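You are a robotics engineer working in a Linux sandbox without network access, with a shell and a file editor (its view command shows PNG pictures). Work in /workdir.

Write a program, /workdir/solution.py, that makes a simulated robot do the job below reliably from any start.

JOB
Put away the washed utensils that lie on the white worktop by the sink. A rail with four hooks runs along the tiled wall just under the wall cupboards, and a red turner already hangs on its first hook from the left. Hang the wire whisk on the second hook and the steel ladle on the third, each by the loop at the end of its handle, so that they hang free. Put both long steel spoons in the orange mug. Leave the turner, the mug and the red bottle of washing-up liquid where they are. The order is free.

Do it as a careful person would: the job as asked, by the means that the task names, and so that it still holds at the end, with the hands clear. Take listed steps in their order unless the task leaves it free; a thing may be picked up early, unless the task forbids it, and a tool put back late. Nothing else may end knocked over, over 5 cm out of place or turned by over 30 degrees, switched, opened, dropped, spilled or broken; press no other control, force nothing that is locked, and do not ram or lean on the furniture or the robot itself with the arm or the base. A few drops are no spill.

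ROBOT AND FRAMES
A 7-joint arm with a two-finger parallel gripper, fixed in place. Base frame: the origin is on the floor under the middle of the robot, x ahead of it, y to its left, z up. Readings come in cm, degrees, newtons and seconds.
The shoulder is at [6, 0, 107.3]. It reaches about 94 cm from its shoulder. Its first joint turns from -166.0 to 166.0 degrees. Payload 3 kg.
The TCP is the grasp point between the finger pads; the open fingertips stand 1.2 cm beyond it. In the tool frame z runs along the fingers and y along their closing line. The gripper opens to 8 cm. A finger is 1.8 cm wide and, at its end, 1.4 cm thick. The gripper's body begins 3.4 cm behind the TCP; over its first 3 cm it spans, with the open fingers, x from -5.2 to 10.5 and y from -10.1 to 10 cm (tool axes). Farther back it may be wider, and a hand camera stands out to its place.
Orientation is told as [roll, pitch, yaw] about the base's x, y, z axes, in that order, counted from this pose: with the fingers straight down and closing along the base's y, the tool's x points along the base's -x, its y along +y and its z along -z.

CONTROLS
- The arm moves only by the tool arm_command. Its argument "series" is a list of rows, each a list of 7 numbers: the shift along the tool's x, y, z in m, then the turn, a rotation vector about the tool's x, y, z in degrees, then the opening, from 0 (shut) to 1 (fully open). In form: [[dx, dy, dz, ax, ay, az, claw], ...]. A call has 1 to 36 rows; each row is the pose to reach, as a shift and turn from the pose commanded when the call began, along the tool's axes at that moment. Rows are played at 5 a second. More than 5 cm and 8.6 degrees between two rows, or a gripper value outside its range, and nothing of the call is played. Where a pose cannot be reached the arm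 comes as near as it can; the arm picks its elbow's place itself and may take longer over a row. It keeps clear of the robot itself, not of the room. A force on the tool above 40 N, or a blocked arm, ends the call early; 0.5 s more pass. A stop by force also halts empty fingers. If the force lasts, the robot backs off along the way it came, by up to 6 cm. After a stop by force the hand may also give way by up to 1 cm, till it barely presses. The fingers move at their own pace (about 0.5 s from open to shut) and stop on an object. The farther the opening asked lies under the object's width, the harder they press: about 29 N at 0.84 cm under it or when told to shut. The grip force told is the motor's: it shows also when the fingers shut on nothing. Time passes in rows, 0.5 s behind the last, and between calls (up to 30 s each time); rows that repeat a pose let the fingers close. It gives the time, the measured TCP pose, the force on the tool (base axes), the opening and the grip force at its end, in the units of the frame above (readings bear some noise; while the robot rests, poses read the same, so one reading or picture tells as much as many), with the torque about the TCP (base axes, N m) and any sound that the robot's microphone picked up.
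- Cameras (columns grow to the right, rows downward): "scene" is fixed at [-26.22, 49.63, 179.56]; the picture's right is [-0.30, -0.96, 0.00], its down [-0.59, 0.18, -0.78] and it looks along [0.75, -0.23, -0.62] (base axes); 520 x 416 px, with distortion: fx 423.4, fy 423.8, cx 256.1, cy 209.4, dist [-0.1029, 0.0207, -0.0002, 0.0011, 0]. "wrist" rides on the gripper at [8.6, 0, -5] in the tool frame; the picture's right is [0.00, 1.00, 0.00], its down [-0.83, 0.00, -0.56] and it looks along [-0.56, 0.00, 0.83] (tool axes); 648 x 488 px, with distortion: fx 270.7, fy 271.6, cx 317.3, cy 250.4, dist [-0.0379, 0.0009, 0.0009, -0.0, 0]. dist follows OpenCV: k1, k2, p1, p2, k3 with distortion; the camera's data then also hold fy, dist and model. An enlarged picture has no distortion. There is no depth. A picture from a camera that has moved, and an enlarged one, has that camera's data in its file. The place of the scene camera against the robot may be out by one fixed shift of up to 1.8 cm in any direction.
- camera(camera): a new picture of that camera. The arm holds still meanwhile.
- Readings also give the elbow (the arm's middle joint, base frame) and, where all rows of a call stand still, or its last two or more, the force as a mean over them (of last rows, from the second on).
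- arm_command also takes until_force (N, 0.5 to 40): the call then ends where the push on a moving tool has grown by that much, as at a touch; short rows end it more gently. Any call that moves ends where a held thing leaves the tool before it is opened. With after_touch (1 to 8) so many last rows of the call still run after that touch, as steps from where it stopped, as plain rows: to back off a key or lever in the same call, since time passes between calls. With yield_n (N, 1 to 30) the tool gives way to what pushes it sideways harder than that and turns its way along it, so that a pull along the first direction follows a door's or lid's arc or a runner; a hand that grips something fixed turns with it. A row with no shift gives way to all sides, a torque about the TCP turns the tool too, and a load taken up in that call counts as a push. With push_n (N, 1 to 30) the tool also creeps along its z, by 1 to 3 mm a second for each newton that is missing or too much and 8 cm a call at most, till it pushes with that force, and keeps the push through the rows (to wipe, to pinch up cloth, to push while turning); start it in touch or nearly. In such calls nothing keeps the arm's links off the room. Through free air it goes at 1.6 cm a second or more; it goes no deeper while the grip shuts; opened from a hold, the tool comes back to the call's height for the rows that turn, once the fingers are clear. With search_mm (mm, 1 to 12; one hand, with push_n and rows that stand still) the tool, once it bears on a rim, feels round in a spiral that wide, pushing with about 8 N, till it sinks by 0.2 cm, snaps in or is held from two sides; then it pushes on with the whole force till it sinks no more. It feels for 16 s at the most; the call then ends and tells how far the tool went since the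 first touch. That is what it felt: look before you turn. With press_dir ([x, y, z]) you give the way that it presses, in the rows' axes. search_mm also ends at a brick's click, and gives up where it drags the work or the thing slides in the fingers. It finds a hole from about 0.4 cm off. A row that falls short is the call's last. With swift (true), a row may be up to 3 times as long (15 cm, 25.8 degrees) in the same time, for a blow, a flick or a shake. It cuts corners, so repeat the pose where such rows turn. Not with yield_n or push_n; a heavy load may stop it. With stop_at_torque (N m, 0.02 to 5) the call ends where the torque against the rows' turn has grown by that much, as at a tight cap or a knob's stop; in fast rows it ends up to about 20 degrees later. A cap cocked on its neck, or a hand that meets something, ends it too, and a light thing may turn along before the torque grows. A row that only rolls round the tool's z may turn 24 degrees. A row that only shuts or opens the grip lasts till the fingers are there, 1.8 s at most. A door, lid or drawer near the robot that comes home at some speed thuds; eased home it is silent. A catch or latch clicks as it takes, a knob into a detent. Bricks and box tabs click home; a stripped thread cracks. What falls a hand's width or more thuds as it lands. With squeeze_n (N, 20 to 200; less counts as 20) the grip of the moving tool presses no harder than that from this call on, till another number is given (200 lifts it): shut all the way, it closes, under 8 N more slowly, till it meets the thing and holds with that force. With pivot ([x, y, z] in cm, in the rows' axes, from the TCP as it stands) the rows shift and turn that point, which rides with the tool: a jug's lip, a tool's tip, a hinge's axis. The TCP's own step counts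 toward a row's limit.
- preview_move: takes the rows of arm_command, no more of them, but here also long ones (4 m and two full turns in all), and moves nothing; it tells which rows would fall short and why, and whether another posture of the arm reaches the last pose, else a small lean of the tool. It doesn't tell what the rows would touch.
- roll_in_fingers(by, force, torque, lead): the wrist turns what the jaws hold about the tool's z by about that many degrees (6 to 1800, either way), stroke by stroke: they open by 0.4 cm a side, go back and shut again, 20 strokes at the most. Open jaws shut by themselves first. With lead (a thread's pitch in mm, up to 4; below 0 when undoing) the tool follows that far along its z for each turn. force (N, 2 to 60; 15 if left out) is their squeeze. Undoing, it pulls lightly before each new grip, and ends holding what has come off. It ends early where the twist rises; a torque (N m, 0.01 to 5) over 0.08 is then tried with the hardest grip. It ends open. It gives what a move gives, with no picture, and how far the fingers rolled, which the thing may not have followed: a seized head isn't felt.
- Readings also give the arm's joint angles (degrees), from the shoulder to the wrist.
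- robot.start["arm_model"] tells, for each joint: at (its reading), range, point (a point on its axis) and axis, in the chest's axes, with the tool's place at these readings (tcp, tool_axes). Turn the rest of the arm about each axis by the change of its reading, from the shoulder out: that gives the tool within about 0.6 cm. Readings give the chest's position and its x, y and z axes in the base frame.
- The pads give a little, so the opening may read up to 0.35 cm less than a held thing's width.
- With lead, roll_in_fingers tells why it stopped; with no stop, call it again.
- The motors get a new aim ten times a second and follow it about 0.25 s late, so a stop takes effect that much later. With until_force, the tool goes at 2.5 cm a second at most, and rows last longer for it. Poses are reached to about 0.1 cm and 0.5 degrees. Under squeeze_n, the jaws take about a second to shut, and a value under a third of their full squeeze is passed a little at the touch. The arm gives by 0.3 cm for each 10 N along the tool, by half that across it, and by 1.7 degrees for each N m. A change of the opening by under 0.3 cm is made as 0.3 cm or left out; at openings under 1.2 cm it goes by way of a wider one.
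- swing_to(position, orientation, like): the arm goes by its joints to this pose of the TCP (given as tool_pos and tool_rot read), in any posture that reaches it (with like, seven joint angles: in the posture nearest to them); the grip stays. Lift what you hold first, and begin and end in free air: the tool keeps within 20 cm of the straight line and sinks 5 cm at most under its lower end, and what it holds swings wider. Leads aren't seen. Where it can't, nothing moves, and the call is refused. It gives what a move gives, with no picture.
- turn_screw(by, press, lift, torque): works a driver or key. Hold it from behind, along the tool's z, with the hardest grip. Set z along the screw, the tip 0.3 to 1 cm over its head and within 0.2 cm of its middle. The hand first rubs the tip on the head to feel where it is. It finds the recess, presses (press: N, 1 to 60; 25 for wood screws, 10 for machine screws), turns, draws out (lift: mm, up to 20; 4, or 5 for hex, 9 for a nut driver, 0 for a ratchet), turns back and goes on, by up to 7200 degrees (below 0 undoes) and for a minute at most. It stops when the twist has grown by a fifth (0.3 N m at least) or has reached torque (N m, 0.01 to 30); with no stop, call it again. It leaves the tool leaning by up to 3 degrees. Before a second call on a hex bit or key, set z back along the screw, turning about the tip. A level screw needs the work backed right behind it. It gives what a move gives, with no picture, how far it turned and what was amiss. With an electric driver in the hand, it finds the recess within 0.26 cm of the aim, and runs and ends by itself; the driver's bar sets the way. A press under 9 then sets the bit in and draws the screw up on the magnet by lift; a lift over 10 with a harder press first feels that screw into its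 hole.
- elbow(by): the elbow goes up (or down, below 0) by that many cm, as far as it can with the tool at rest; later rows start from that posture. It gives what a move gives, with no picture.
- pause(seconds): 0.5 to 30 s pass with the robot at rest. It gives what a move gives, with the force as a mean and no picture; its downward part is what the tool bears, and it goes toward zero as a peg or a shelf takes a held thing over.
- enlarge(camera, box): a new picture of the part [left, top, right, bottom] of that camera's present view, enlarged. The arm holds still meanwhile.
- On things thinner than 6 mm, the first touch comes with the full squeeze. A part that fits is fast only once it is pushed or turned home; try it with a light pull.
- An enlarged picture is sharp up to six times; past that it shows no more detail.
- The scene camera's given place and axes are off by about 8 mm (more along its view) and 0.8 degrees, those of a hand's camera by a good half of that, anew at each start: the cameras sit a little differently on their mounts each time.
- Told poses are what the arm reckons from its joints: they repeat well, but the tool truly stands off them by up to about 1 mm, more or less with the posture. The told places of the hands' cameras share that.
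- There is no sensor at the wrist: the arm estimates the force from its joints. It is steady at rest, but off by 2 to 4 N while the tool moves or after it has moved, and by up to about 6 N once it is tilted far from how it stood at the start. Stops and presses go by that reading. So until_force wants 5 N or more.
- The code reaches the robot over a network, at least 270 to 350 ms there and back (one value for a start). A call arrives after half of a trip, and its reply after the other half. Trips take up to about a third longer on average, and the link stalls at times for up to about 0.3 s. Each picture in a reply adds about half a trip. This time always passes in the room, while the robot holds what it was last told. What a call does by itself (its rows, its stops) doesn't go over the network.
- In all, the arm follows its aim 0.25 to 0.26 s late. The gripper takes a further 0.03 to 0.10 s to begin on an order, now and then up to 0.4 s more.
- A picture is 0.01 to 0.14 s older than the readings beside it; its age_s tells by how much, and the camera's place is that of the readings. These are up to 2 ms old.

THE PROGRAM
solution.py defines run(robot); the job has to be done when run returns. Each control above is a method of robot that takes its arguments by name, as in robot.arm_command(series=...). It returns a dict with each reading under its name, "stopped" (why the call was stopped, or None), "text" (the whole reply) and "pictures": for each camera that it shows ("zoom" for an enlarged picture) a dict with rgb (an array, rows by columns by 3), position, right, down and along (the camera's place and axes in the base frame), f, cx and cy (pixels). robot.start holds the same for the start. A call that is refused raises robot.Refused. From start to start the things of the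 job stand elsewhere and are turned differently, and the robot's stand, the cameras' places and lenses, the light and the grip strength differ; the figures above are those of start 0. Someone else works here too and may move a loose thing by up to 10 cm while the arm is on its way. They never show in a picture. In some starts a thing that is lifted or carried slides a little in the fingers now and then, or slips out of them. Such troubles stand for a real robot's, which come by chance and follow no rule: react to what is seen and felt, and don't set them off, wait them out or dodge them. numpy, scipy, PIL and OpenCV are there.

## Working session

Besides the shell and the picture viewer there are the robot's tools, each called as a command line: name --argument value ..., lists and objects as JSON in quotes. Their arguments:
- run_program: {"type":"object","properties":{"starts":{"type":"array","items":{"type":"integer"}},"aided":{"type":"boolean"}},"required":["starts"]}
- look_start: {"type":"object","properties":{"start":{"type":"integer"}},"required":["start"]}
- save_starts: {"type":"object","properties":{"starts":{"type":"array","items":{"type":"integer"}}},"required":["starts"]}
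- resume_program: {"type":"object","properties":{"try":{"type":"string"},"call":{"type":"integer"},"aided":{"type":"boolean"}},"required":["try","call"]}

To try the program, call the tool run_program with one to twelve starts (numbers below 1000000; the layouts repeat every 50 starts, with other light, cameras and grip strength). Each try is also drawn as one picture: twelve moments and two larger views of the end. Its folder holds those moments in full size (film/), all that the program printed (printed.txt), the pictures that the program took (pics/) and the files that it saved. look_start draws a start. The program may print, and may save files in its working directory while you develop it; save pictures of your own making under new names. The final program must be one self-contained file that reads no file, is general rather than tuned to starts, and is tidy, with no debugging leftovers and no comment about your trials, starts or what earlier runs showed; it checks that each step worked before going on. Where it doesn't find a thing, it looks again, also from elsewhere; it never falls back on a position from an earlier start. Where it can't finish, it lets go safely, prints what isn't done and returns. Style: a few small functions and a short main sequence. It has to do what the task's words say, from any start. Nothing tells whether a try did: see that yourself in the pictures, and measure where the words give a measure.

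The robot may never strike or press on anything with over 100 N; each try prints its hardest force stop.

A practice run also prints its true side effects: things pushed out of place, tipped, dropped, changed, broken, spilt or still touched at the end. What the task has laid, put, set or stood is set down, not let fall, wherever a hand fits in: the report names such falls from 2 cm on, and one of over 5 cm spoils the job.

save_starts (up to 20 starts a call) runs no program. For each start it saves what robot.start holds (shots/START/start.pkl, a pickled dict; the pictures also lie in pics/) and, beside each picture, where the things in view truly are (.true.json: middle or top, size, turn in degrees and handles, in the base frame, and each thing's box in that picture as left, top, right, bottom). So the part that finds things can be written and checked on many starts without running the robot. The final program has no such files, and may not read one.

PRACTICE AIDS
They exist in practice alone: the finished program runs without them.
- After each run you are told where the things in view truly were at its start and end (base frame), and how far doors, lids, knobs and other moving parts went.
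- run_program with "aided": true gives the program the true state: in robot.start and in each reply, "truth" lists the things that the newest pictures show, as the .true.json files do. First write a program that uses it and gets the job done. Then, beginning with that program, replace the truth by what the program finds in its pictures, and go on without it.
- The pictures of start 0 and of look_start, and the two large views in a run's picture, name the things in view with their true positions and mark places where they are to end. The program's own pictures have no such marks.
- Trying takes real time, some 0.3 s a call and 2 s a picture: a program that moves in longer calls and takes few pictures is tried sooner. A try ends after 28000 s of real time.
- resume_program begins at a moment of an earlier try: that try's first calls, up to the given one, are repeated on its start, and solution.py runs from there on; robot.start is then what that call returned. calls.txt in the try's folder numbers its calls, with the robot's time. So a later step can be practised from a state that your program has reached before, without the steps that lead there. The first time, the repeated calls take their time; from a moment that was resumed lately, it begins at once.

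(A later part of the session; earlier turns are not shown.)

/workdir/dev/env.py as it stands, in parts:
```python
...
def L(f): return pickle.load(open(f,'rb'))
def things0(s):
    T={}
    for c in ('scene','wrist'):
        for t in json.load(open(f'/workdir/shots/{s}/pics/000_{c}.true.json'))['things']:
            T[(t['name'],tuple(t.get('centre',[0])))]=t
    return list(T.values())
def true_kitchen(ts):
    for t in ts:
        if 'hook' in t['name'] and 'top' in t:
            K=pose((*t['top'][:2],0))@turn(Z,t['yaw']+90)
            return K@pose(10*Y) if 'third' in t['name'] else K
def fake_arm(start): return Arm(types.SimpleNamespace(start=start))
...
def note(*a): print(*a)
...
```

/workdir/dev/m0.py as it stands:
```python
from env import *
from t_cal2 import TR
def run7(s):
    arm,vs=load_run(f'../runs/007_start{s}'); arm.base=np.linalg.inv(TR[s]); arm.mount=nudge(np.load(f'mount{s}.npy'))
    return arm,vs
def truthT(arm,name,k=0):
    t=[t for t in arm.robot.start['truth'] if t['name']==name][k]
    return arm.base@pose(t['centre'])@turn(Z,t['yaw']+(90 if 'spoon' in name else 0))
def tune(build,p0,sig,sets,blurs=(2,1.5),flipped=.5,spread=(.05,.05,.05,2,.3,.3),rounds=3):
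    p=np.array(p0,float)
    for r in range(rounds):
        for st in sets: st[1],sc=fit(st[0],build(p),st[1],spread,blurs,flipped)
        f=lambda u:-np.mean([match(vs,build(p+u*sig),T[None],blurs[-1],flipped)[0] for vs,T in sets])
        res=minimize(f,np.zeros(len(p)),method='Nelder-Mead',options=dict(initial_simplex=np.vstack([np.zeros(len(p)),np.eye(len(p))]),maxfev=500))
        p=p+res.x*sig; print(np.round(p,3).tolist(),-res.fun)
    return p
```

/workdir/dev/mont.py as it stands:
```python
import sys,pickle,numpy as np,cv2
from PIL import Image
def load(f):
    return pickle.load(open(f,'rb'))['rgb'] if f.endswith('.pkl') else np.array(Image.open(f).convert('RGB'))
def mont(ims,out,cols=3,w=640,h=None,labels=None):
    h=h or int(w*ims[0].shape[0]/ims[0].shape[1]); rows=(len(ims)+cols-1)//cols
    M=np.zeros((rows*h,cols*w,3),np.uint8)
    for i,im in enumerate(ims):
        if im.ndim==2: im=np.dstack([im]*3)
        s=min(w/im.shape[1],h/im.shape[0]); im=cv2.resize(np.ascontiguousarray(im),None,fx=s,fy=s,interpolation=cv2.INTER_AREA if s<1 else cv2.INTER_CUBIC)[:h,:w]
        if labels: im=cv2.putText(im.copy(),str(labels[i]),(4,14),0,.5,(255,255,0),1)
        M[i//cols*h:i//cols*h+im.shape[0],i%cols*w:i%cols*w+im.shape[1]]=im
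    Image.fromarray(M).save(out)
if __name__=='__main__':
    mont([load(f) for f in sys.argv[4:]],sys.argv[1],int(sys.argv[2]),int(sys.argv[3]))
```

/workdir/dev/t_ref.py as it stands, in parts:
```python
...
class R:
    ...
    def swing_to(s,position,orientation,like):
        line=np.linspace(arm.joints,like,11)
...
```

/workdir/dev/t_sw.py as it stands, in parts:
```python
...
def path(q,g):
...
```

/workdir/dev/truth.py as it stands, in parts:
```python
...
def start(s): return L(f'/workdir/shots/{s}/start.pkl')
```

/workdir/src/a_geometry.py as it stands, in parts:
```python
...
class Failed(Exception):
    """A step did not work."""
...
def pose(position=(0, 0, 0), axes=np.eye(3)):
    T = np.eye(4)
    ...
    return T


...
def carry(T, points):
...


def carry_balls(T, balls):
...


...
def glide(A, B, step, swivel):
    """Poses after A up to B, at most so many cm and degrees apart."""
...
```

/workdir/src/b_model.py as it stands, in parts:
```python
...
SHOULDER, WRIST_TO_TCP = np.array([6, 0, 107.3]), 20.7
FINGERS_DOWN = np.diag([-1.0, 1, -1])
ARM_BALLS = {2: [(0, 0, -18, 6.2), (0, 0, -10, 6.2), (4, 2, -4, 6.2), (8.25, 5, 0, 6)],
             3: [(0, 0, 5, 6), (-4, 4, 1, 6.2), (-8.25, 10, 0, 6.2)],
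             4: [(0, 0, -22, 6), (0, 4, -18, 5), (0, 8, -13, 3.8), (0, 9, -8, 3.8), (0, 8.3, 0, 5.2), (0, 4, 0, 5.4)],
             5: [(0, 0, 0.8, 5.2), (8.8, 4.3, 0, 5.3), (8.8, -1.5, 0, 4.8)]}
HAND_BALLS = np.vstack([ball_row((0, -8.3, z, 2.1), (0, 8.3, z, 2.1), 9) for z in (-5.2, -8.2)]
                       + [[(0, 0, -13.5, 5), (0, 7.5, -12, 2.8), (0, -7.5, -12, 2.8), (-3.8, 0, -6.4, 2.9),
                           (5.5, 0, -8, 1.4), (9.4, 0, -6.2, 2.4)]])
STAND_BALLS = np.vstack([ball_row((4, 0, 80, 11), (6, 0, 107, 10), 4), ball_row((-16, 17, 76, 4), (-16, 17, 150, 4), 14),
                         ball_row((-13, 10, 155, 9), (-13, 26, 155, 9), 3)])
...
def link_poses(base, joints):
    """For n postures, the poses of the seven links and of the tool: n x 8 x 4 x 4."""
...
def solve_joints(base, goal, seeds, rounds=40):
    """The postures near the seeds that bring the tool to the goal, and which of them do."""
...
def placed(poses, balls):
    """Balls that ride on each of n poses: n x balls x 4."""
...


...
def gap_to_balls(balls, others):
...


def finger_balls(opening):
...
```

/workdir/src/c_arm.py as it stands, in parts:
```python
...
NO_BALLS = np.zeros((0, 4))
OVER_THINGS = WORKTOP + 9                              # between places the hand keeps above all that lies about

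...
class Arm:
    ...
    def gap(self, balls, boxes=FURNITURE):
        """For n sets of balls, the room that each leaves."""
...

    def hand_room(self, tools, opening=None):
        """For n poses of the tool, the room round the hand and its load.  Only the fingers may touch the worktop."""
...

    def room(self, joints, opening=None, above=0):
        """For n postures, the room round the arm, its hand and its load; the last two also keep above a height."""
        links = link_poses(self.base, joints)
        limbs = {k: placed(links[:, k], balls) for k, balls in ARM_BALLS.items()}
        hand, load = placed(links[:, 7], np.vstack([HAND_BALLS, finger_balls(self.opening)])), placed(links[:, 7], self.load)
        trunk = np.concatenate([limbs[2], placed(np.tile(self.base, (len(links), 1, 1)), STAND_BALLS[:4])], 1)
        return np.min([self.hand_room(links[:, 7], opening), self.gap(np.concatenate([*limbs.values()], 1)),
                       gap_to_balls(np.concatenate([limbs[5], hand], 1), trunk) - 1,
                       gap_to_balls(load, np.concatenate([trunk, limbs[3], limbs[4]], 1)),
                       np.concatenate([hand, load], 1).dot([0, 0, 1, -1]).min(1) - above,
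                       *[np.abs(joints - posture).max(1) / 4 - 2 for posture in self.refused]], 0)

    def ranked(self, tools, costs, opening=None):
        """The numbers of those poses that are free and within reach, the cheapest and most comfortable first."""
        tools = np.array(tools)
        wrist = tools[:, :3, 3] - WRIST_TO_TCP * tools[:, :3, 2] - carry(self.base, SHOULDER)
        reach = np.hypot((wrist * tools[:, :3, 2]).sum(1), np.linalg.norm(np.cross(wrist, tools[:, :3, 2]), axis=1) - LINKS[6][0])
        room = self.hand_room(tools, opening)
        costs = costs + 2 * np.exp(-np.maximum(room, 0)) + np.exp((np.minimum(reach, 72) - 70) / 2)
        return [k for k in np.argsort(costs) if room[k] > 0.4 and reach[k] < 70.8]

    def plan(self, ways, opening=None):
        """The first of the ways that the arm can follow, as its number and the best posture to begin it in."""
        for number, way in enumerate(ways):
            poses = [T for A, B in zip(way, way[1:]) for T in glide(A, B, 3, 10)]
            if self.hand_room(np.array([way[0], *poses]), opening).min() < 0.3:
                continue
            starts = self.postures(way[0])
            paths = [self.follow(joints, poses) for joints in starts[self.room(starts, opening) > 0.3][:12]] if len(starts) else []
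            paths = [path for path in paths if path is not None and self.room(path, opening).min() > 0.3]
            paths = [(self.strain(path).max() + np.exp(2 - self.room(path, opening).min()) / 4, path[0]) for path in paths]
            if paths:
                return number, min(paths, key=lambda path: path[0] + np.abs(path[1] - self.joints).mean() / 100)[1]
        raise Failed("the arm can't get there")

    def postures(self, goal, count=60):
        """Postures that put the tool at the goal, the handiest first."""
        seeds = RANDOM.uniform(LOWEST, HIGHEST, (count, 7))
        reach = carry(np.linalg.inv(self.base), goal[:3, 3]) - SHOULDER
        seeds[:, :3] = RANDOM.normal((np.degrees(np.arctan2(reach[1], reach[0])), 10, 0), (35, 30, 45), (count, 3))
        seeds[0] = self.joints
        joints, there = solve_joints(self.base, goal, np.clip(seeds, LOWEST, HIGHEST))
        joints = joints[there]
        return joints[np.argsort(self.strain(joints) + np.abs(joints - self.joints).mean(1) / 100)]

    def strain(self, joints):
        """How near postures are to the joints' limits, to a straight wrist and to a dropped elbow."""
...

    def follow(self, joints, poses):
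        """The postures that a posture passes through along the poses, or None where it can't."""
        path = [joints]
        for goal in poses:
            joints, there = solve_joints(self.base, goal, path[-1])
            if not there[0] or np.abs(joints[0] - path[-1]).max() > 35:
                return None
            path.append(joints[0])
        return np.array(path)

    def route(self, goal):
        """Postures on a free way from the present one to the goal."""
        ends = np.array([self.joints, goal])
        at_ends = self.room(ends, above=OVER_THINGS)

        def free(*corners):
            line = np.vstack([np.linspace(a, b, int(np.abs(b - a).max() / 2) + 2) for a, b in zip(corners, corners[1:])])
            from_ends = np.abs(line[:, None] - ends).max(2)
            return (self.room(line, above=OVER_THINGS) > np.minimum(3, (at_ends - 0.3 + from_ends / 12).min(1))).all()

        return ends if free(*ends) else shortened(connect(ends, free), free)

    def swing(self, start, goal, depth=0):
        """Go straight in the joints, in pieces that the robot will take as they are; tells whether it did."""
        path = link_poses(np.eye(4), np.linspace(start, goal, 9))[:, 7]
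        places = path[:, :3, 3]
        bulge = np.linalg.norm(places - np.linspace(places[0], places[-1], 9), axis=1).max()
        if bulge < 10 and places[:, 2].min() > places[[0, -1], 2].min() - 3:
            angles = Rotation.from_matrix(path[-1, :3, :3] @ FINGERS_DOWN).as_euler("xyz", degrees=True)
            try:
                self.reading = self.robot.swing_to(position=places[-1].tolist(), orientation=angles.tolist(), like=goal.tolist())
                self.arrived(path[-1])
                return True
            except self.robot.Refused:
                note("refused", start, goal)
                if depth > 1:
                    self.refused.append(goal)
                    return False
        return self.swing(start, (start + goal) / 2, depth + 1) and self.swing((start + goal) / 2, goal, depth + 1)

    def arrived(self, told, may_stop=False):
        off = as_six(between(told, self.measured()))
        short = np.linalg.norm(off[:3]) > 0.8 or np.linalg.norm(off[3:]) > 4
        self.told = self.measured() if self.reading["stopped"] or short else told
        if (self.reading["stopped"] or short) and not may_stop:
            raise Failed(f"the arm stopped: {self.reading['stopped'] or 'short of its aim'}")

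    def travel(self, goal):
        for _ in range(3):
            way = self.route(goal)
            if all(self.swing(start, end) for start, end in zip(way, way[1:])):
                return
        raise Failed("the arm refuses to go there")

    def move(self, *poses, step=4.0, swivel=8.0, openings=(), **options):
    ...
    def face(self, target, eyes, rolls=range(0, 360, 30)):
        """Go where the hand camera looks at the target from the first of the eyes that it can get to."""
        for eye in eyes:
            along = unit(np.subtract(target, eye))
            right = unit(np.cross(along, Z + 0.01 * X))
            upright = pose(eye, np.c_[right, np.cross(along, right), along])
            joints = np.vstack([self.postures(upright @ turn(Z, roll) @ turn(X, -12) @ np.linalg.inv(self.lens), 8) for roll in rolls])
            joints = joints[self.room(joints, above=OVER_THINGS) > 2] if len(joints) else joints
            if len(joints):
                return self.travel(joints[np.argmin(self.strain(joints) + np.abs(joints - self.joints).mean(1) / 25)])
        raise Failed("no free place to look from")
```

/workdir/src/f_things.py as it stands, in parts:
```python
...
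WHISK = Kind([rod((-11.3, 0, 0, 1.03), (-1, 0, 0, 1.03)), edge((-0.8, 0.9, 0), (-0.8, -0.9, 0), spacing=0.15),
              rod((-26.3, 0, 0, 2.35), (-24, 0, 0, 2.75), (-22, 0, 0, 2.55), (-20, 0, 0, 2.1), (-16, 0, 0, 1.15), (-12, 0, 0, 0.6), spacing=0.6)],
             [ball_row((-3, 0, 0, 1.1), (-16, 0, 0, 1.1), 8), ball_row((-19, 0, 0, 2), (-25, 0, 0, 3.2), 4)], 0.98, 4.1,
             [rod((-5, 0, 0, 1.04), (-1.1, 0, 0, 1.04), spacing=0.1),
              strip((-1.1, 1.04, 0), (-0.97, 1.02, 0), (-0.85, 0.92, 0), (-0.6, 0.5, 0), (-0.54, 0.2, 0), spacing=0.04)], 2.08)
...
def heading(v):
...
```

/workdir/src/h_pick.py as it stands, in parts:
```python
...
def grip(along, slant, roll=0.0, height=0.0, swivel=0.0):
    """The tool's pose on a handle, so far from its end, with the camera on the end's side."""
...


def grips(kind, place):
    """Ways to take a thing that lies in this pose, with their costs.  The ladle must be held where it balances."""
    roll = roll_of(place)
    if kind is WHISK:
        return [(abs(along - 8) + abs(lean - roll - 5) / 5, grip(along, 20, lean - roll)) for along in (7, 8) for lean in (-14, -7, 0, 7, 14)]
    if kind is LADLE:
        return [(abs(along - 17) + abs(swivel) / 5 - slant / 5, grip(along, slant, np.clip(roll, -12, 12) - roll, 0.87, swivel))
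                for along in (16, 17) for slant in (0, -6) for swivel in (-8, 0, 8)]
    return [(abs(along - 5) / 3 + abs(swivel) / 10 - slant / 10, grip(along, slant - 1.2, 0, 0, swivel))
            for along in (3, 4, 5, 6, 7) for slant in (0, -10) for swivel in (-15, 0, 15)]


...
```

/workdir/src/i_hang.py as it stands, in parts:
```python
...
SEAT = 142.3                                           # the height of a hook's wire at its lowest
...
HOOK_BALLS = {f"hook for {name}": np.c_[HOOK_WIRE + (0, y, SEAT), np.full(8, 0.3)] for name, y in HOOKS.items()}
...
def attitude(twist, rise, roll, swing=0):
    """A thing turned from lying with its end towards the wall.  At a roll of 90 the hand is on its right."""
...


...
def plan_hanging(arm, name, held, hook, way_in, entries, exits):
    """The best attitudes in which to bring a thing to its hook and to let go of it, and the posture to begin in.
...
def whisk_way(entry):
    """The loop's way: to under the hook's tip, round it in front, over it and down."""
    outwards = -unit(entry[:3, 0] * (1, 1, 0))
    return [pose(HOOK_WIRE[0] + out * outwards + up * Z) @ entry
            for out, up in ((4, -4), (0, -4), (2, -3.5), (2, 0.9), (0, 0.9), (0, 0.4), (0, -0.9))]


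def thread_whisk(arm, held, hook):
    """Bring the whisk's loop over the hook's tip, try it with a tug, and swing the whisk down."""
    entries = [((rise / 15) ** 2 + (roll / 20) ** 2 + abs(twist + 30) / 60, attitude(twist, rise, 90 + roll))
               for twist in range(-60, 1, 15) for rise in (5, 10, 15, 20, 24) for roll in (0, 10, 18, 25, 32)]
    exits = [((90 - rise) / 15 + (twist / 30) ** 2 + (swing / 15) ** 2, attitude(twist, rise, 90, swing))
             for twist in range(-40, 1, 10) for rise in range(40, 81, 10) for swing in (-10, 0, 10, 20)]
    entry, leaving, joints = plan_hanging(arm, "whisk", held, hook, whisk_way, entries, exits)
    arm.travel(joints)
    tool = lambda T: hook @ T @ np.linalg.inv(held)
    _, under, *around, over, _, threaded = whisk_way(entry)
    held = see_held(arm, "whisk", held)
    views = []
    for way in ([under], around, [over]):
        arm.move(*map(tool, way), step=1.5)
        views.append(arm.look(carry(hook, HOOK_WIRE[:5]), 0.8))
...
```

```bash
cd /workdir && python - <<'E'
p='src/c_arm.py'; s=open(p).read()
a=s.index('    def room(self'); b=s.index('    def ranked(')
s=s[:a]+'''    def room(self, joints, opening=None, above=0):
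        """For n postures, the room round the arm, its hand and its load; the last two also keep above a height."""
        links = link_poses(self.base, joints)
        limbs = {k: placed(links[:, k], balls) for k, balls in ARM_BALLS.items()}
        hand, load = placed(links[:, 7], np.vstack([HAND_BALLS, finger_balls(self.opening)])), placed(links[:, 7], self.load)
        trunk = np.concatenate([limbs[2], placed(np.tile(self.base, (len(links), 1, 1)), STAND_BALLS[:4])], 1)
        return np.min([self.hand_room(links[:, 7], opening), self.gap(np.concatenate([*limbs.values()], 1)) - 1,
                       gap_to_balls(np.concatenate([limbs[5], hand], 1), trunk) - 1,
                       gap_to_balls(load, np.concatenate([trunk, limbs[3], limbs[4]], 1)),
                       np.concatenate([hand, load], 1).dot([0, 0, 1, -1]).min(1) - above,
                       60 * (MOST_ELBOW_LEAN - np.abs(links[:, 3, 2, 2])),
                       *[np.abs(joints - posture).max(1) / 4 - 2 for posture in self.refused]], 0)

'''+s[b:]
a=s.index('    def plan(self'); b=s.index('    def postures(')
s=s[:a]+'''    def plan(self, ways, opening=None):
        """Of the ways, which come best first, an early one that the arm follows with ease: its number and first posture."""
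        options = []
        for number, way in enumerate(ways):
            if options and len(options) > 4 * (min(options)[0] - 1):
                break
            poses = [T for A, B in zip(way, way[1:]) for T in glide(A, B, 3, 10)]
            if self.hand_room(np.array([way[0], *poses]), opening).min() > 0.3:
                starts = self.postures(way[0])
                paths = self.follow(starts[self.room(starts, opening) > 0.3][:12], poses)
                rooms = np.array([self.room(path, opening).min() for path in paths])
                costs = [self.strain(path).max() + np.abs(path[0] - self.joints).mean() / 100 for path in paths] + np.exp(-rooms)
                if (rooms > 0.3).any():
                    best = np.argmin(costs + 99 * (rooms <= 0.3))
                    options.append((costs[best] + len(options) / 10, number, paths[best][0]))
        if not options:
            raise Failed("the arm can't get there")
        note("planned", len(options), *min(options))
        return min(options)[1:]

'''+s[b:]
a=s.index('    def follow(self'); b=s.index('    def route(')
s=s[:a]+'''    def follow(self, starts, poses):
        """The postures that the arm passes through along the poses, from each of the starts from which it can."""
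        paths = starts[:, None]
        for goal in poses:
            joints, there = solve_joints(self.base, goal, paths[:, -1], 12)
            paths = np.hstack([paths, joints[:, None]])[there & (np.abs(joints - paths[:, -1]).max(1) < 30)]
        return paths

'''+s[b:]
a=s.index('    def swing(self'); b=s.index('    def arrived(')
s=s[:a]+'''    def swing(self, start, goal):
        """Go straight in the joints, in steps that are the shorter the less room there is; tells whether the arm did."""
        line = np.linspace(start, goal, 9)
        tools = link_poses(np.eye(4), line)[:, 7]
        places = tools[:, :3, 3]
        bulge = np.linalg.norm(places - np.linspace(places[0], places[-1], 9), axis=1).max()
        if np.abs(goal - start).max() > max(22, 4 * self.room(line).min()) or bulge > 6 or places[:, 2].min() < places[[0, -1], 2].min() - 2:
            return self.swing(start, line[4]) and self.swing(line[4], goal)
        with contextlib.suppress(self.robot.Refused):
            angles = Rotation.from_matrix(tools[-1, :3, :3] @ FINGERS_DOWN).as_euler("xyz", degrees=True)
            self.reading = self.robot.swing_to(position=places[-1].tolist(), orientation=angles.tolist(), like=goal.tolist())
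            self.arrived(tools[-1])
            if np.abs(self.joints - goal)[3:].max() < 8:
                return True
        note("refused", start, goal, self.joints)
        self.refused.append(goal)
        return False

'''+s[b:]
s=s.replace('''        for _ in range(3):
            way = self.route(goal)
            if all(self.swing(start, end) for start, end in zip(way, way[1:])):
                return
        raise Failed("the arm refuses to go there")
''','''        for _ in range(4):
            way = self.route(goal)
            if all(self.swing(start, end) for start, end in zip(way, way[1:])):
                return
        raise Failed("the arm refuses to go there")
''')
s=s.replace('''OVER_THINGS = ''','''MOST_ELBOW_LEAN = 0.55                                 # the sine of it; farther out the robot picks postures of its own
OVER_THINGS = ''')
s=s.replace("joints = joints[self.room(joints, above=OVER_THINGS) > 2] if len(joints) else joints","joints = joints[self.room(joints, above=OVER_THINGS) > 2]")
open(p,'w').write(s)
E
cd dev; cat > t_hang.py <<'E'
from env import *
B=L('bases.pkl')
def setup(s):
    arm=fake_arm(L(f'/workdir/shots/{s}/start.pkl')); arm.base=B[s]; K=true_kitchen(things0(s))
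    if K is not None: arm.base=np.linalg.inv(K)
    arm.clutter.update(HOOK_BALLS); return arm
if __name__=='__main__':
  for s in map(int,sys.argv[1:]):
    arm=setup(s); print(s,carry(arm.base,SHOULDER))
    held=np.linalg.inv(grip(8,20,-3)); k=WHISK
    arm.load=carry_balls(held,k.balls[k.balls[:,0]<-5]); arm.opening=2; hook=pose((0,0,SEAT))
    for side in (1,-1):
        t=time.time()
        entries = [((rise / 15) ** 2 + (roll / 20) ** 2 + abs(twist + 30) / 60, attitude(side*twist, rise, side*(90 + roll)))
               for twist in range(-60, 1, 15) for rise in (5, 10, 15, 20, 24) for roll in (0, 10, 18, 25, 32)]
        exits = [((90 - rise) / 15 + (twist / 30) ** 2 + (swing / 15) ** 2, attitude(side*twist, rise, side*90, swing))
             for twist in range(-40, 1, 10) for rise in range(40, 81, 10) for swing in (-10, 0, 10, 20)]
        try: e,l,q=plan_hanging(arm,'whisk',held,hook,whisk_way,entries,exits); print('   rise',np.degrees(np.arcsin([e[2,0],l[2,0]])),'twist',heading(e[:3,0]),heading(l[:3,0]),'%.1fs'%(time.time()-t))
        except Failed as e: print('   ',side,e,'%.1fs'%(time.time()-t))
E
python t_hang.py 6 18 16 10 24 2>&1 | grep -v '^plan '
```

```text
6 [-77.29 -19.26 107.3 ]
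planned 7 2.537215824798249 2 [-10.92   8.09  76.1  103.43 143.27  46.13 113.14]
   rise [15. 80.] twist -29.999999999999996 -29.999999999999996 2.4s
planned 2 1.2817818202362021 30 [  70.55    5.85   -0.59  104.48 -125.69   81.95 -150.73]
   rise [10.   58.53] twist 29.999999999999996 59.425400140682804 3.7s
18 [-91.3   -0.89 107.3 ]
    1 the arm can't get there 8.4s
planned 3 1.7460407588405114 11 [  92.51   24.22    1.84   77.46 -134.57   60.9  -144.05]
   rise [10.   39.27] twist 29.999999999999996 42.96247899996011 2.1s
16 [-82.64 -24.81 107.3 ]
planned 5 2.1651168114508215 4 [ 14.13  28.94  66.04  83.74 137.97  32.37  99.68]
   rise [15. 70.] twist -29.999999999999996 -29.999999999999993 1.5s
planned 2 1.4824530917679761 11 [  70.12   14.47   -4.5    90.45 -126.9    62.94 -138.83]
   rise [15.   39.27] twist 45.00000000000001 42.96247899996011 1.5s
10 [-77.45 -47.98 107.3 ]
planned 7 2.7049158143280065 83 [ 78.91  27.74   0.45  73.49 148.52  52.37 116.  ]
   rise [20.   58.53] twist -15.000000000000002 -29.425400140682804 5.0s
planned 4 1.8790663029487695 0 [  81.65   24.73   -0.24   76.04 -125.97   60.8  -142.83]
   rise [15.   37.16] twist 59.99999999999999 65.41376688004925 0.4s
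24 [-91.5  -1.  107.3]
    1 the arm can't get there 8.0s
planned 3 1.6822923394614042 7 [  92.51   24.69    1.37   76.77 -134.31   60.72 -144.2 ]
   rise [10.   39.27] twist 29.999999999999996 42.96247899996011 1.7s
```

```bash
cd /workdir/dev; cat > t_hang2.py <<'E'
from t_hang import *
import env
env.note=lambda *a: None
side=int(sys.argv[1])
for s in (6,18,16,10):
  for rho in (-45,-31,-3,20,35):
    arm=setup(s)
    held=np.linalg.inv(grip(8,20,rho)); k=WHISK
    arm.load=carry_balls(held,k.balls[k.balls[:,0]<-5]); arm.opening=2; hook=pose((0,0,SEAT))
    t=time.time()
    entries = [((rise / 15) ** 2 + (roll / 20) ** 2 + abs(twist + 30) / 60, attitude(side*twist, rise, side*(90 + roll)))
           for twist in range(-75, 1, 15) for rise in (5, 10, 15, 20, 24) for roll in (-20,-10,0, 10, 18, 25, 32)]
    exits = [((90 - rise) / 8 + (twist / 30) ** 2 + (swing / 15) ** 2, attitude(side*twist, rise, side*90, swing))
         for twist in range(-40, 1, 10) for rise in range(40, 81, 10) for swing in (-20,-10, 0, 10, 20)]
    try:
        e,l,q=plan_hanging(arm,'whisk',held,hook,whisk_way,entries,exits); print(s,side,rho,'rise',np.degrees(np.arcsin([e[2,0],l[2,0]])).round(),'twist %.0f'%heading(e[:3,0]),'tilt %.0f'%np.degrees(np.arcsin(e[2,2])),q.round(),'strain %.1f'%arm.strain(q[None])[0],'%.1fs'%(time.time()-t))
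    except Failed as e: print(s,side,rho,e,'%.1fs'%(time.time()-t))
E
(python t_hang2.py 1 > /tmp/o1 &  python t_hang2.py -1 > /tmp/o2; wait); cat /tmp/o1 /tmp/o2
```

```text
6 1 -45 the arm can't get there 0.1s
6 1 -31 the arm can't get there 1.7s
6 1 -3 rise [15. 68.] twist -30 tilt -24 [-16.  23.  90. 101. 139.  38. 101.] strain 0.4 1.8s
6 1 20 rise [10. 70.] twist -30 tilt -10 [-15.  26.  90. 103. 144.  43. 101.] strain 0.5 0.4s
6 1 35 rise [ 5. 50.] twist -30 tilt -10 [ -4.  15.  73. 106. 158.  64. 112.] strain 1.5 0.5s
18 1 -45 the arm can't get there 0.1s
18 1 -31 the arm can't get there 0.8s
18 1 -3 the arm can't get there 9.1s
18 1 20 the arm can't get there 2.0s
18 1 35 the arm can't get there 0.1s
16 1 -45 the arm can't get there 0.1s
16 1 -31 the arm can't get there 2.4s
16 1 -3 rise [15. 80.] twist -30 tilt -24 [ 13.  30.  67.  84. 138.  32.  99.] strain 0.5 1.5s
16 1 20 rise [10. 60.] twist -30 tilt -10 [ 14.  30.  66.  85. 144.  39. 101.] strain 0.6 0.5s
16 1 35 rise [ 5. 50.] twist -30 tilt -10 [ 21.  28.  56.  88. 155.  57. 105.] strain 1.1 0.5s
10 1 -45 the arm can't get there 0.1s
10 1 -31 the arm can't get there 0.9s
10 1 -3 rise [20. 60.] twist -15 tilt -30 [ 66.  29.  19.  73. 143.  49. 112.] strain 1.1 5.6s
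10 1 20 rise [ 5. 50.] twist -15 tilt -18 [ 63.  29.  25.  72. 156.  47. 115.] strain 1.8 1.5s
10 1 35 rise [ 5. 39.] twist -15 tilt -10 [ 49.  36.  47.  72. 151.  52. 106.] strain 1.1 1.4s
6 -1 -45 rise [ 5. 37.] twist 30 tilt 0 [  97.    8.  -32.  108. -139.   85. -152.] strain 0.2 0.4s
6 -1 -31 rise [ 5. 39.] twist 30 tilt -10 [  76.    6.   -8.  107. -137.   85. -154.] strain 0.1 0.3s
6 -1 -3 rise [10. 59.] twist 30 tilt -25 [  68.    6.    3.  105. -126.   82. -151.] strain 0.1 1.4s
6 -1 20 rise [24. 59.] twist 30 tilt -16 [  70.    4.    0.  100. -103.   68. -139.] strain 0.1 0.4s
6 -1 35 rise [24. 76.] twist 30 tilt -29 [  70.    3.   -0.  100. -102.   68. -140.] strain 0.1 0.3s
18 -1 -45 the arm can't get there 0.1s
18 -1 -31 the arm can't get there 0.1s
18 -1 -3 rise [10. 39.] twist 30 tilt -25 [  97.   24.   -5.   77. -133.   60. -143.] strain 0.3 2.5s
18 -1 20 rise [24. 59.] twist 30 tilt -16 [  84.   23.   12.   74. -110.   48. -142.] strain 0.3 0.8s
18 -1 35 rise [24. 70.] twist 30 tilt -29 [  73.   24.   28.   75. -113.   51. -144.] strain 0.3 0.7s
16 -1 -45 rise [ 5. 37.] twist 30 tilt 0 [  86.   20.  -20.   90. -135.   82. -156.] strain 0.3 0.7s
16 -1 -31 rise [ 5. 39.] twist 30 tilt -10 [  76.   19.   -7.   90. -135.   82. -158.] strain 0.3 0.4s
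16 -1 -3 rise [15. 59.] twist 45 tilt -17 [  74.   15.   -9.   90. -126.   62. -138.] strain 0.2 1.5s
16 -1 20 rise [24. 59.] twist 30 tilt -16 [  71.   17.    2.   82. -101.   71. -144.] strain 0.2 0.6s
16 -1 35 rise [24. 76.] twist 30 tilt -29 [  68.   17.    6.   82. -101.   71. -144.] strain 0.2 0.4s
10 -1 -45 the arm can't get there 0.1s
10 -1 -31 the arm can't get there 0.1s
10 -1 -3 rise [15. 37.] twist 60 tilt -17 [  72.   25.   12.   77. -130.   63. -145.] strain 0.3 0.5s
10 -1 20 rise [24. 49.] twist 60 tilt -16 [  78.   23.    2.   74. -106.   48. -142.] strain 0.3 0.5s
10 -1 35 rise [24. 59.] twist 60 tilt -29 [  73.   23.    9.   74. -107.   49. -143.] strain 0.3 0.6s
```

```bash
cd /workdir; sed -i 's/((4, -4), (0, -4), (2, -3.5), (2, 0.9), (0, 0.9), (0, 0.4), (0, -0.9))/((4, -4), (0, -4), (2, -3.5), (2, 0.7), (0, 0.7), (0, 0.4), (0, -0.9))/' src/i_hang.py; cd dev; cat > t_hang2.py <<'E'
from t_hang import *
import env
env.note=lambda *a: None
side=int(sys.argv[1])
for s in (6,18,16,10):
  for d,sl,rho in ((10,26,-3),(10,26,-15),(10,26,10),(10,10,-3),(9,20,-3)):
    arm=setup(s)
    held=np.linalg.inv(grip(d,sl,rho,.6)); k=WHISK
    arm.load=carry_balls(held,k.balls[k.balls[:,0]<-5]); arm.opening=2; hook=pose((0,0,SEAT))
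    t=time.time()
    entries = [((rise / 15) ** 2 + (roll / 15) ** 2 + abs(twist + 30) / 60, attitude(side*twist, rise, side*(90 + roll)))
           for twist in range(-60, 1, 15) for rise in (5, 10, 15, 20, 24) for roll in (0, 5,10, 15,20, 25, 32)]
    exits = [((90 - rise) / 6 + (twist / 30) ** 2 + (swing / 15) ** 2, attitude(side*twist, rise, side*90, swing))
         for twist in range(-40, 1, 10) for rise in range(40, 81, 5) for swing in (-20,-10, 0, 10, 20)]
    try:
        e,l,q=plan_hanging(arm,'whisk',held,hook,whisk_way,entries,exits); print(s,side,d,sl,rho,'rise',np.degrees(np.arcsin([e[2,0],l[2,0]])).round(),'twist %.0f'%heading(e[:3,0]),'tilt %.0f'%np.degrees(np.arcsin(e[2,2])),q.round(),'strain %.1f'%arm.strain(q[None])[0],'%.1fs'%(time.time()-t),'exit n',l[:3,1])
    except Failed as e: print(s,side,d,sl,rho,e,'%.1fs'%(time.time()-t))
E
(python t_hang2.py 1 > /tmp/o1 &  python t_hang2.py -1 > /tmp/o2; wait); cat /tmp/o1 /tmp/o2
```

```text
6 1 10 26 -3 the arm can't get there 19.5s
6 1 10 26 -15 the arm can't get there 15.4s
6 1 10 26 10 rise [15. 76.] twist -30 tilt -10 [-31.  12. 100. 107. 153.  40. 100.] strain 0.6 0.8s exit n [-0.85  0.49  0.17]
6 1 10 10 -3 the arm can't get there 13.2s
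6 1 9 20 -3 the arm can't get there 14.7s
18 1 10 26 -3 the arm can't get there 14.1s
18 1 10 26 -15 the arm can't get there 10.6s
18 1 10 26 10 rise [15. 65.] twist -45 tilt -10 [ 60.  28.  48.  76. 147.  30.  98.] strain 0.6 5.6s exit n [-0.69  0.58  0.42]
18 1 10 10 -3 the arm can't get there 8.6s
18 1 9 20 -3 the arm can't get there 10.7s
16 1 10 26 -3 rise [20. 80.] twist -30 tilt -14 [ 11.  25.  69.  87. 151.  25.  82.] strain 0.6 8.4s exit n [-0.85  0.49  0.17]
16 1 10 26 -15 rise [24. 76.] twist -30 tilt -5 [ 65.  20.  -6.  91. -38. -29. -78.] strain 1.2 17.2s exit n [-0.75  0.63  0.17]
16 1 10 26 10 rise [15. 76.] twist -30 tilt -10 [ 19.  19.  56.  90. 155.  35.  95.] strain 0.8 0.6s exit n [-0.75  0.63  0.17]
16 1 10 10 -3 the arm can't get there 14.1s
16 1 9 20 -3 the arm can't get there 19.7s
10 1 10 26 -3 rise [15. 68.] twist -15 tilt -19 [ 44.  32.  56.  72. 149.  23.  89.] strain 0.6 26.4s exit n [-0.88  0.32  0.34]
10 1 10 26 -15 rise [24. 72.] twist -15 tilt -5 [  54.   33.   40.   82.  -12.  -19. -125.] strain 0.7 19.3s exit n [-0.84  0.48  0.26]
10 1 10 26 10 rise [15. 72.] twist -15 tilt -10 [ 43.  32.  55.  74. 149.  27.  90.] strain 0.6 1.2s exit n [-0.74  0.62  0.26]
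10 1 10 10 -3 the arm can't get there 20.6s
10 1 9 20 -3 rise [24. 80.] twist -15 tilt -18 [ 70.  25.  13.  75. 138.  40. 111.] strain 0.9 14.6s exit n [-0.85  0.49  0.17]
6 -1 10 26 -3 rise [15. 59.] twist 30 tilt -10 [  70.   -1.   -0.  109. -117.   70. -144.] strain 0.0 0.3s exit n [ 0.75  0.43 -0.5 ]
6 -1 10 26 -15 rise [10. 54.] twist 30 tilt -10 [  71.   -1.   -2.  111. -127.   75. -149.] strain 0.1 1.8s exit n [ 0.71  0.41 -0.57]
6 -1 10 26 10 rise [20. 63.] twist 30 tilt -9 [  68.   -2.    1.  108. -108.   63. -140.] strain 0.0 0.3s exit n [ 0.78  0.45 -0.42]
6 -1 10 10 -3 rise [15. 54.] twist 45 tilt -10 [  65.    0.    0.  106. -115.   66. -141.] strain 0.1 8.8s exit n [ 0.63  0.53 -0.57]
6 -1 9 20 -3 rise [15. 59.] twist 30 tilt -10 [  69.    3.    2.  104. -113.   77. -147.] strain 0.1 1.7s exit n [ 0.66  0.56 -0.5 ]
18 -1 10 26 -3 rise [15. 59.] twist 30 tilt -10 [  96.   17.   -5.   84. -126.   47. -137.] strain 0.2 1.2s exit n [ 0.75  0.43 -0.5 ]
18 -1 10 26 -15 rise [10. 49.] twist 30 tilt -10 [  99.   18.   -8.   85. -136.   53. -138.] strain 0.3 2.3s exit n [ 0.66  0.38 -0.64]
18 -1 10 26 10 rise [20. 63.] twist 30 tilt -9 [  90.   17.    1.   82. -115.   40. -137.] strain 0.2 0.7s exit n [ 0.78  0.45 -0.42]
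18 -1 10 10 -3 rise [15. 54.] twist 45 tilt -10 [  81.   22.   11.   77. -125.   46. -139.] strain 0.3 4.2s exit n [ 0.63  0.53 -0.57]
18 -1 9 20 -3 rise [15. 59.] twist 30 tilt -10 [  93.   21.    1.   79. -120.   54. -143.] strain 0.3 3.1s exit n [ 0.66  0.56 -0.5 ]
16 -1 10 26 -3 rise [15. 59.] twist 30 tilt -10 [  71.   12.    1.   94. -116.   72. -148.] strain 0.1 0.4s exit n [ 0.75  0.43 -0.5 ]
16 -1 10 26 -15 rise [10. 59.] twist 30 tilt -10 [  75.   12.   -4.   96. -124.   75. -152.] strain 0.2 1.3s exit n [ 0.66  0.56 -0.5 ]
16 -1 10 26 10 rise [20. 63.] twist 30 tilt -9 [  72.   11.   -1.   92. -106.   65. -143.] strain 0.1 0.3s exit n [ 0.78  0.45 -0.42]
16 -1 10 10 -3 rise [15. 54.] twist 45 tilt -10 [  71.   13.   -3.   90. -112.   68. -145.] strain 0.2 3.0s exit n [ 0.63  0.53 -0.57]
16 -1 9 20 -3 rise [15. 59.] twist 30 tilt -10 [  75.   17.   -2.   87. -111.   77. -151.] strain 0.2 1.1s exit n [ 0.66  0.56 -0.5 ]
10 -1 10 26 -3 rise [15. 44.] twist 60 tilt -10 [  71.   17.   10.   84. -127.   52. -140.] strain 0.2 0.4s exit n [ 0.54  0.45 -0.71]
10 -1 10 26 -15 rise [10. 39.] twist 45 tilt -10 [  82.   22.    5.   82. -126.   73. -156.] strain 0.3 0.4s exit n [ 0.49  0.41 -0.77]
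10 -1 10 26 10 rise [20. 54.] twist 60 tilt -9 [  71.   17.    9.   83. -116.   44. -139.] strain 0.2 0.5s exit n [ 0.63  0.53 -0.57]
10 -1 10 10 -3 rise [15. 37.] twist 60 tilt -14 [  76.   25.   10.   77. -120.   72. -148.] strain 0.3 0.4s exit n [ 0.49  0.41 -0.77]
10 -1 9 20 -3 rise [20. 37.] twist 60 tilt -5 [  74.   21.    9.   79. -117.   57. -141.] strain 0.3 0.5s exit n [ 0.49  0.41 -0.77]
```

```bash
cd /workdir && python - <<'E'
p='src/i_hang.py'; s=open(p).read()
a=s.index('    entries = [((rise / 15) ** 2'); b=s.index('    entry, leaving, joints = plan_hanging(arm, "whisk"')
s=s[:a]+'''    entries = [((rise / 15) ** 2 + (roll / 15) ** 2 + abs(twist - 30) / 60, attitude(twist, rise, -90 - roll))
               for twist in (15, 30, 45, 60) for rise in (5, 10, 15, 20, 24) for roll in range(-10, 31, 5)]
    exits = [((90 - rise) / 6 + (twist / 30) ** 2 + (swing / 15) ** 2, attitude(twist, rise, -90, swing))
             for twist in (20, 30, 40) for rise in range(35, 76, 5) for swing in (-10, 0, 10, 20)]
'''+s[b:]
open(p,'w').write(s)
p='src/h_pick.py'; s=open(p).read()
s=s.replace('''[(abs(along - 8) + abs(lean - roll - 5) / 5, grip(along, 20, lean - roll)) for along in (7, 8) for lean in (-14, -7, 0, 7, 14)]''','''[(abs(along - 9) + abs(lean - roll - 5) / 5 - slant / 10, grip(along, slant, lean - roll))
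                for along in (8, 9) for slant in (18, 26) for lean in range(-15, 16, 6)]''')
s=s.replace("for along in (3, 4, 5, 6, 7) for slant","for along in (2, 3, 4, 5, 6) for slant")
open(p,'w').write(s)
E
cd dev; cat t_find.py | head -30; cat truth.py
```

```text
from env import *
from m0 import TR
KINDS={'long spoon':(SPOON,-10.45,-90),'ladle':(LADLE,-14.35,180),'whisk':(WHISK,-13.85,180)}
def truth_pose(base,t):
    k,off,yaw=KINDS[t['name']]; T=base@pose(t['centre'])@turn(Z,t['yaw']+yaw)@pose((-off,0,0)); return T
def report(views,base,ts):
    out=''
    for n in ('long spoon','long spoon','ladle','whisk','long spoon','ladle','whisk'):
        k=KINDS[n][0]
        tr=[truth_pose(base,t) for t in ts if t['name']==n]; T,sc=spot(views,k); out+=f' | {n[-5:]}({len(tr)})'
        ok=any(np.linalg.norm(T[:2,3]-R[:2,3])<2.5 and T[:3,0]@R[:3,0]>.98 for R in tr); out+=' %.2f%s'%(sc,'*' if ok else ' ')
        for v in views: v.hide(carry_balls(T,k.balls))
    return out
if __name__=='__main__':
  for s in (2,7,10):
    arm,vs=load_run(f'../runs/007_start{s}'); arm.base=np.linalg.inv(TR[s]); arm.mount=np.eye(4); calibrate(arm,vs[:4]); t0=time.time()
    print(s,report(vs[1:4],arm.base,things0(s)),'%.1f'%(time.time()-t0))
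  B=L('bases.pkl')
  for s in range(0,40):
    arm=fake_arm(L(f'/workdir/shots/{s}/start.pkl')); v=View(arm,arm.reading['pictures']['wrist']); calibrate(arm,[v]); K,sc=find_kitchen([v]); arm.base=np.linalg.inv(K)
    print(s,as_six(B[s]@K)[[0,1,5]],'%.2f'%sc,report([v],arm.base,things0(s)) if s%3==0 else '')
import sys; sys.path.insert(0,'/workdir/dev')
from rect import *
import json
def things(s):
    T={}
    for c in ('scene','wrist'):
        for t in json.load(open(f'/workdir/shots/{s}/pics/000_{c}.true.json'))['things']:
            T[(t['name'],tuple(t.get('centre',[0])))]=t
    return list(T.values())
def kframe(s):
    for t in things(s):
        if 'hook' in t['name']:
            y=np.radians(t['yaw']+90); U=np.array([np.cos(y),np.sin(y),0]); V=np.array([-U[1],U[0],0])
            o=np.array(t['top'])+(10*V if 'third' in t['name'] else 0); o[2]=0
            return o,U,V
def start(s): return L(f'/workdir/shots/{s}/start.pkl')
```

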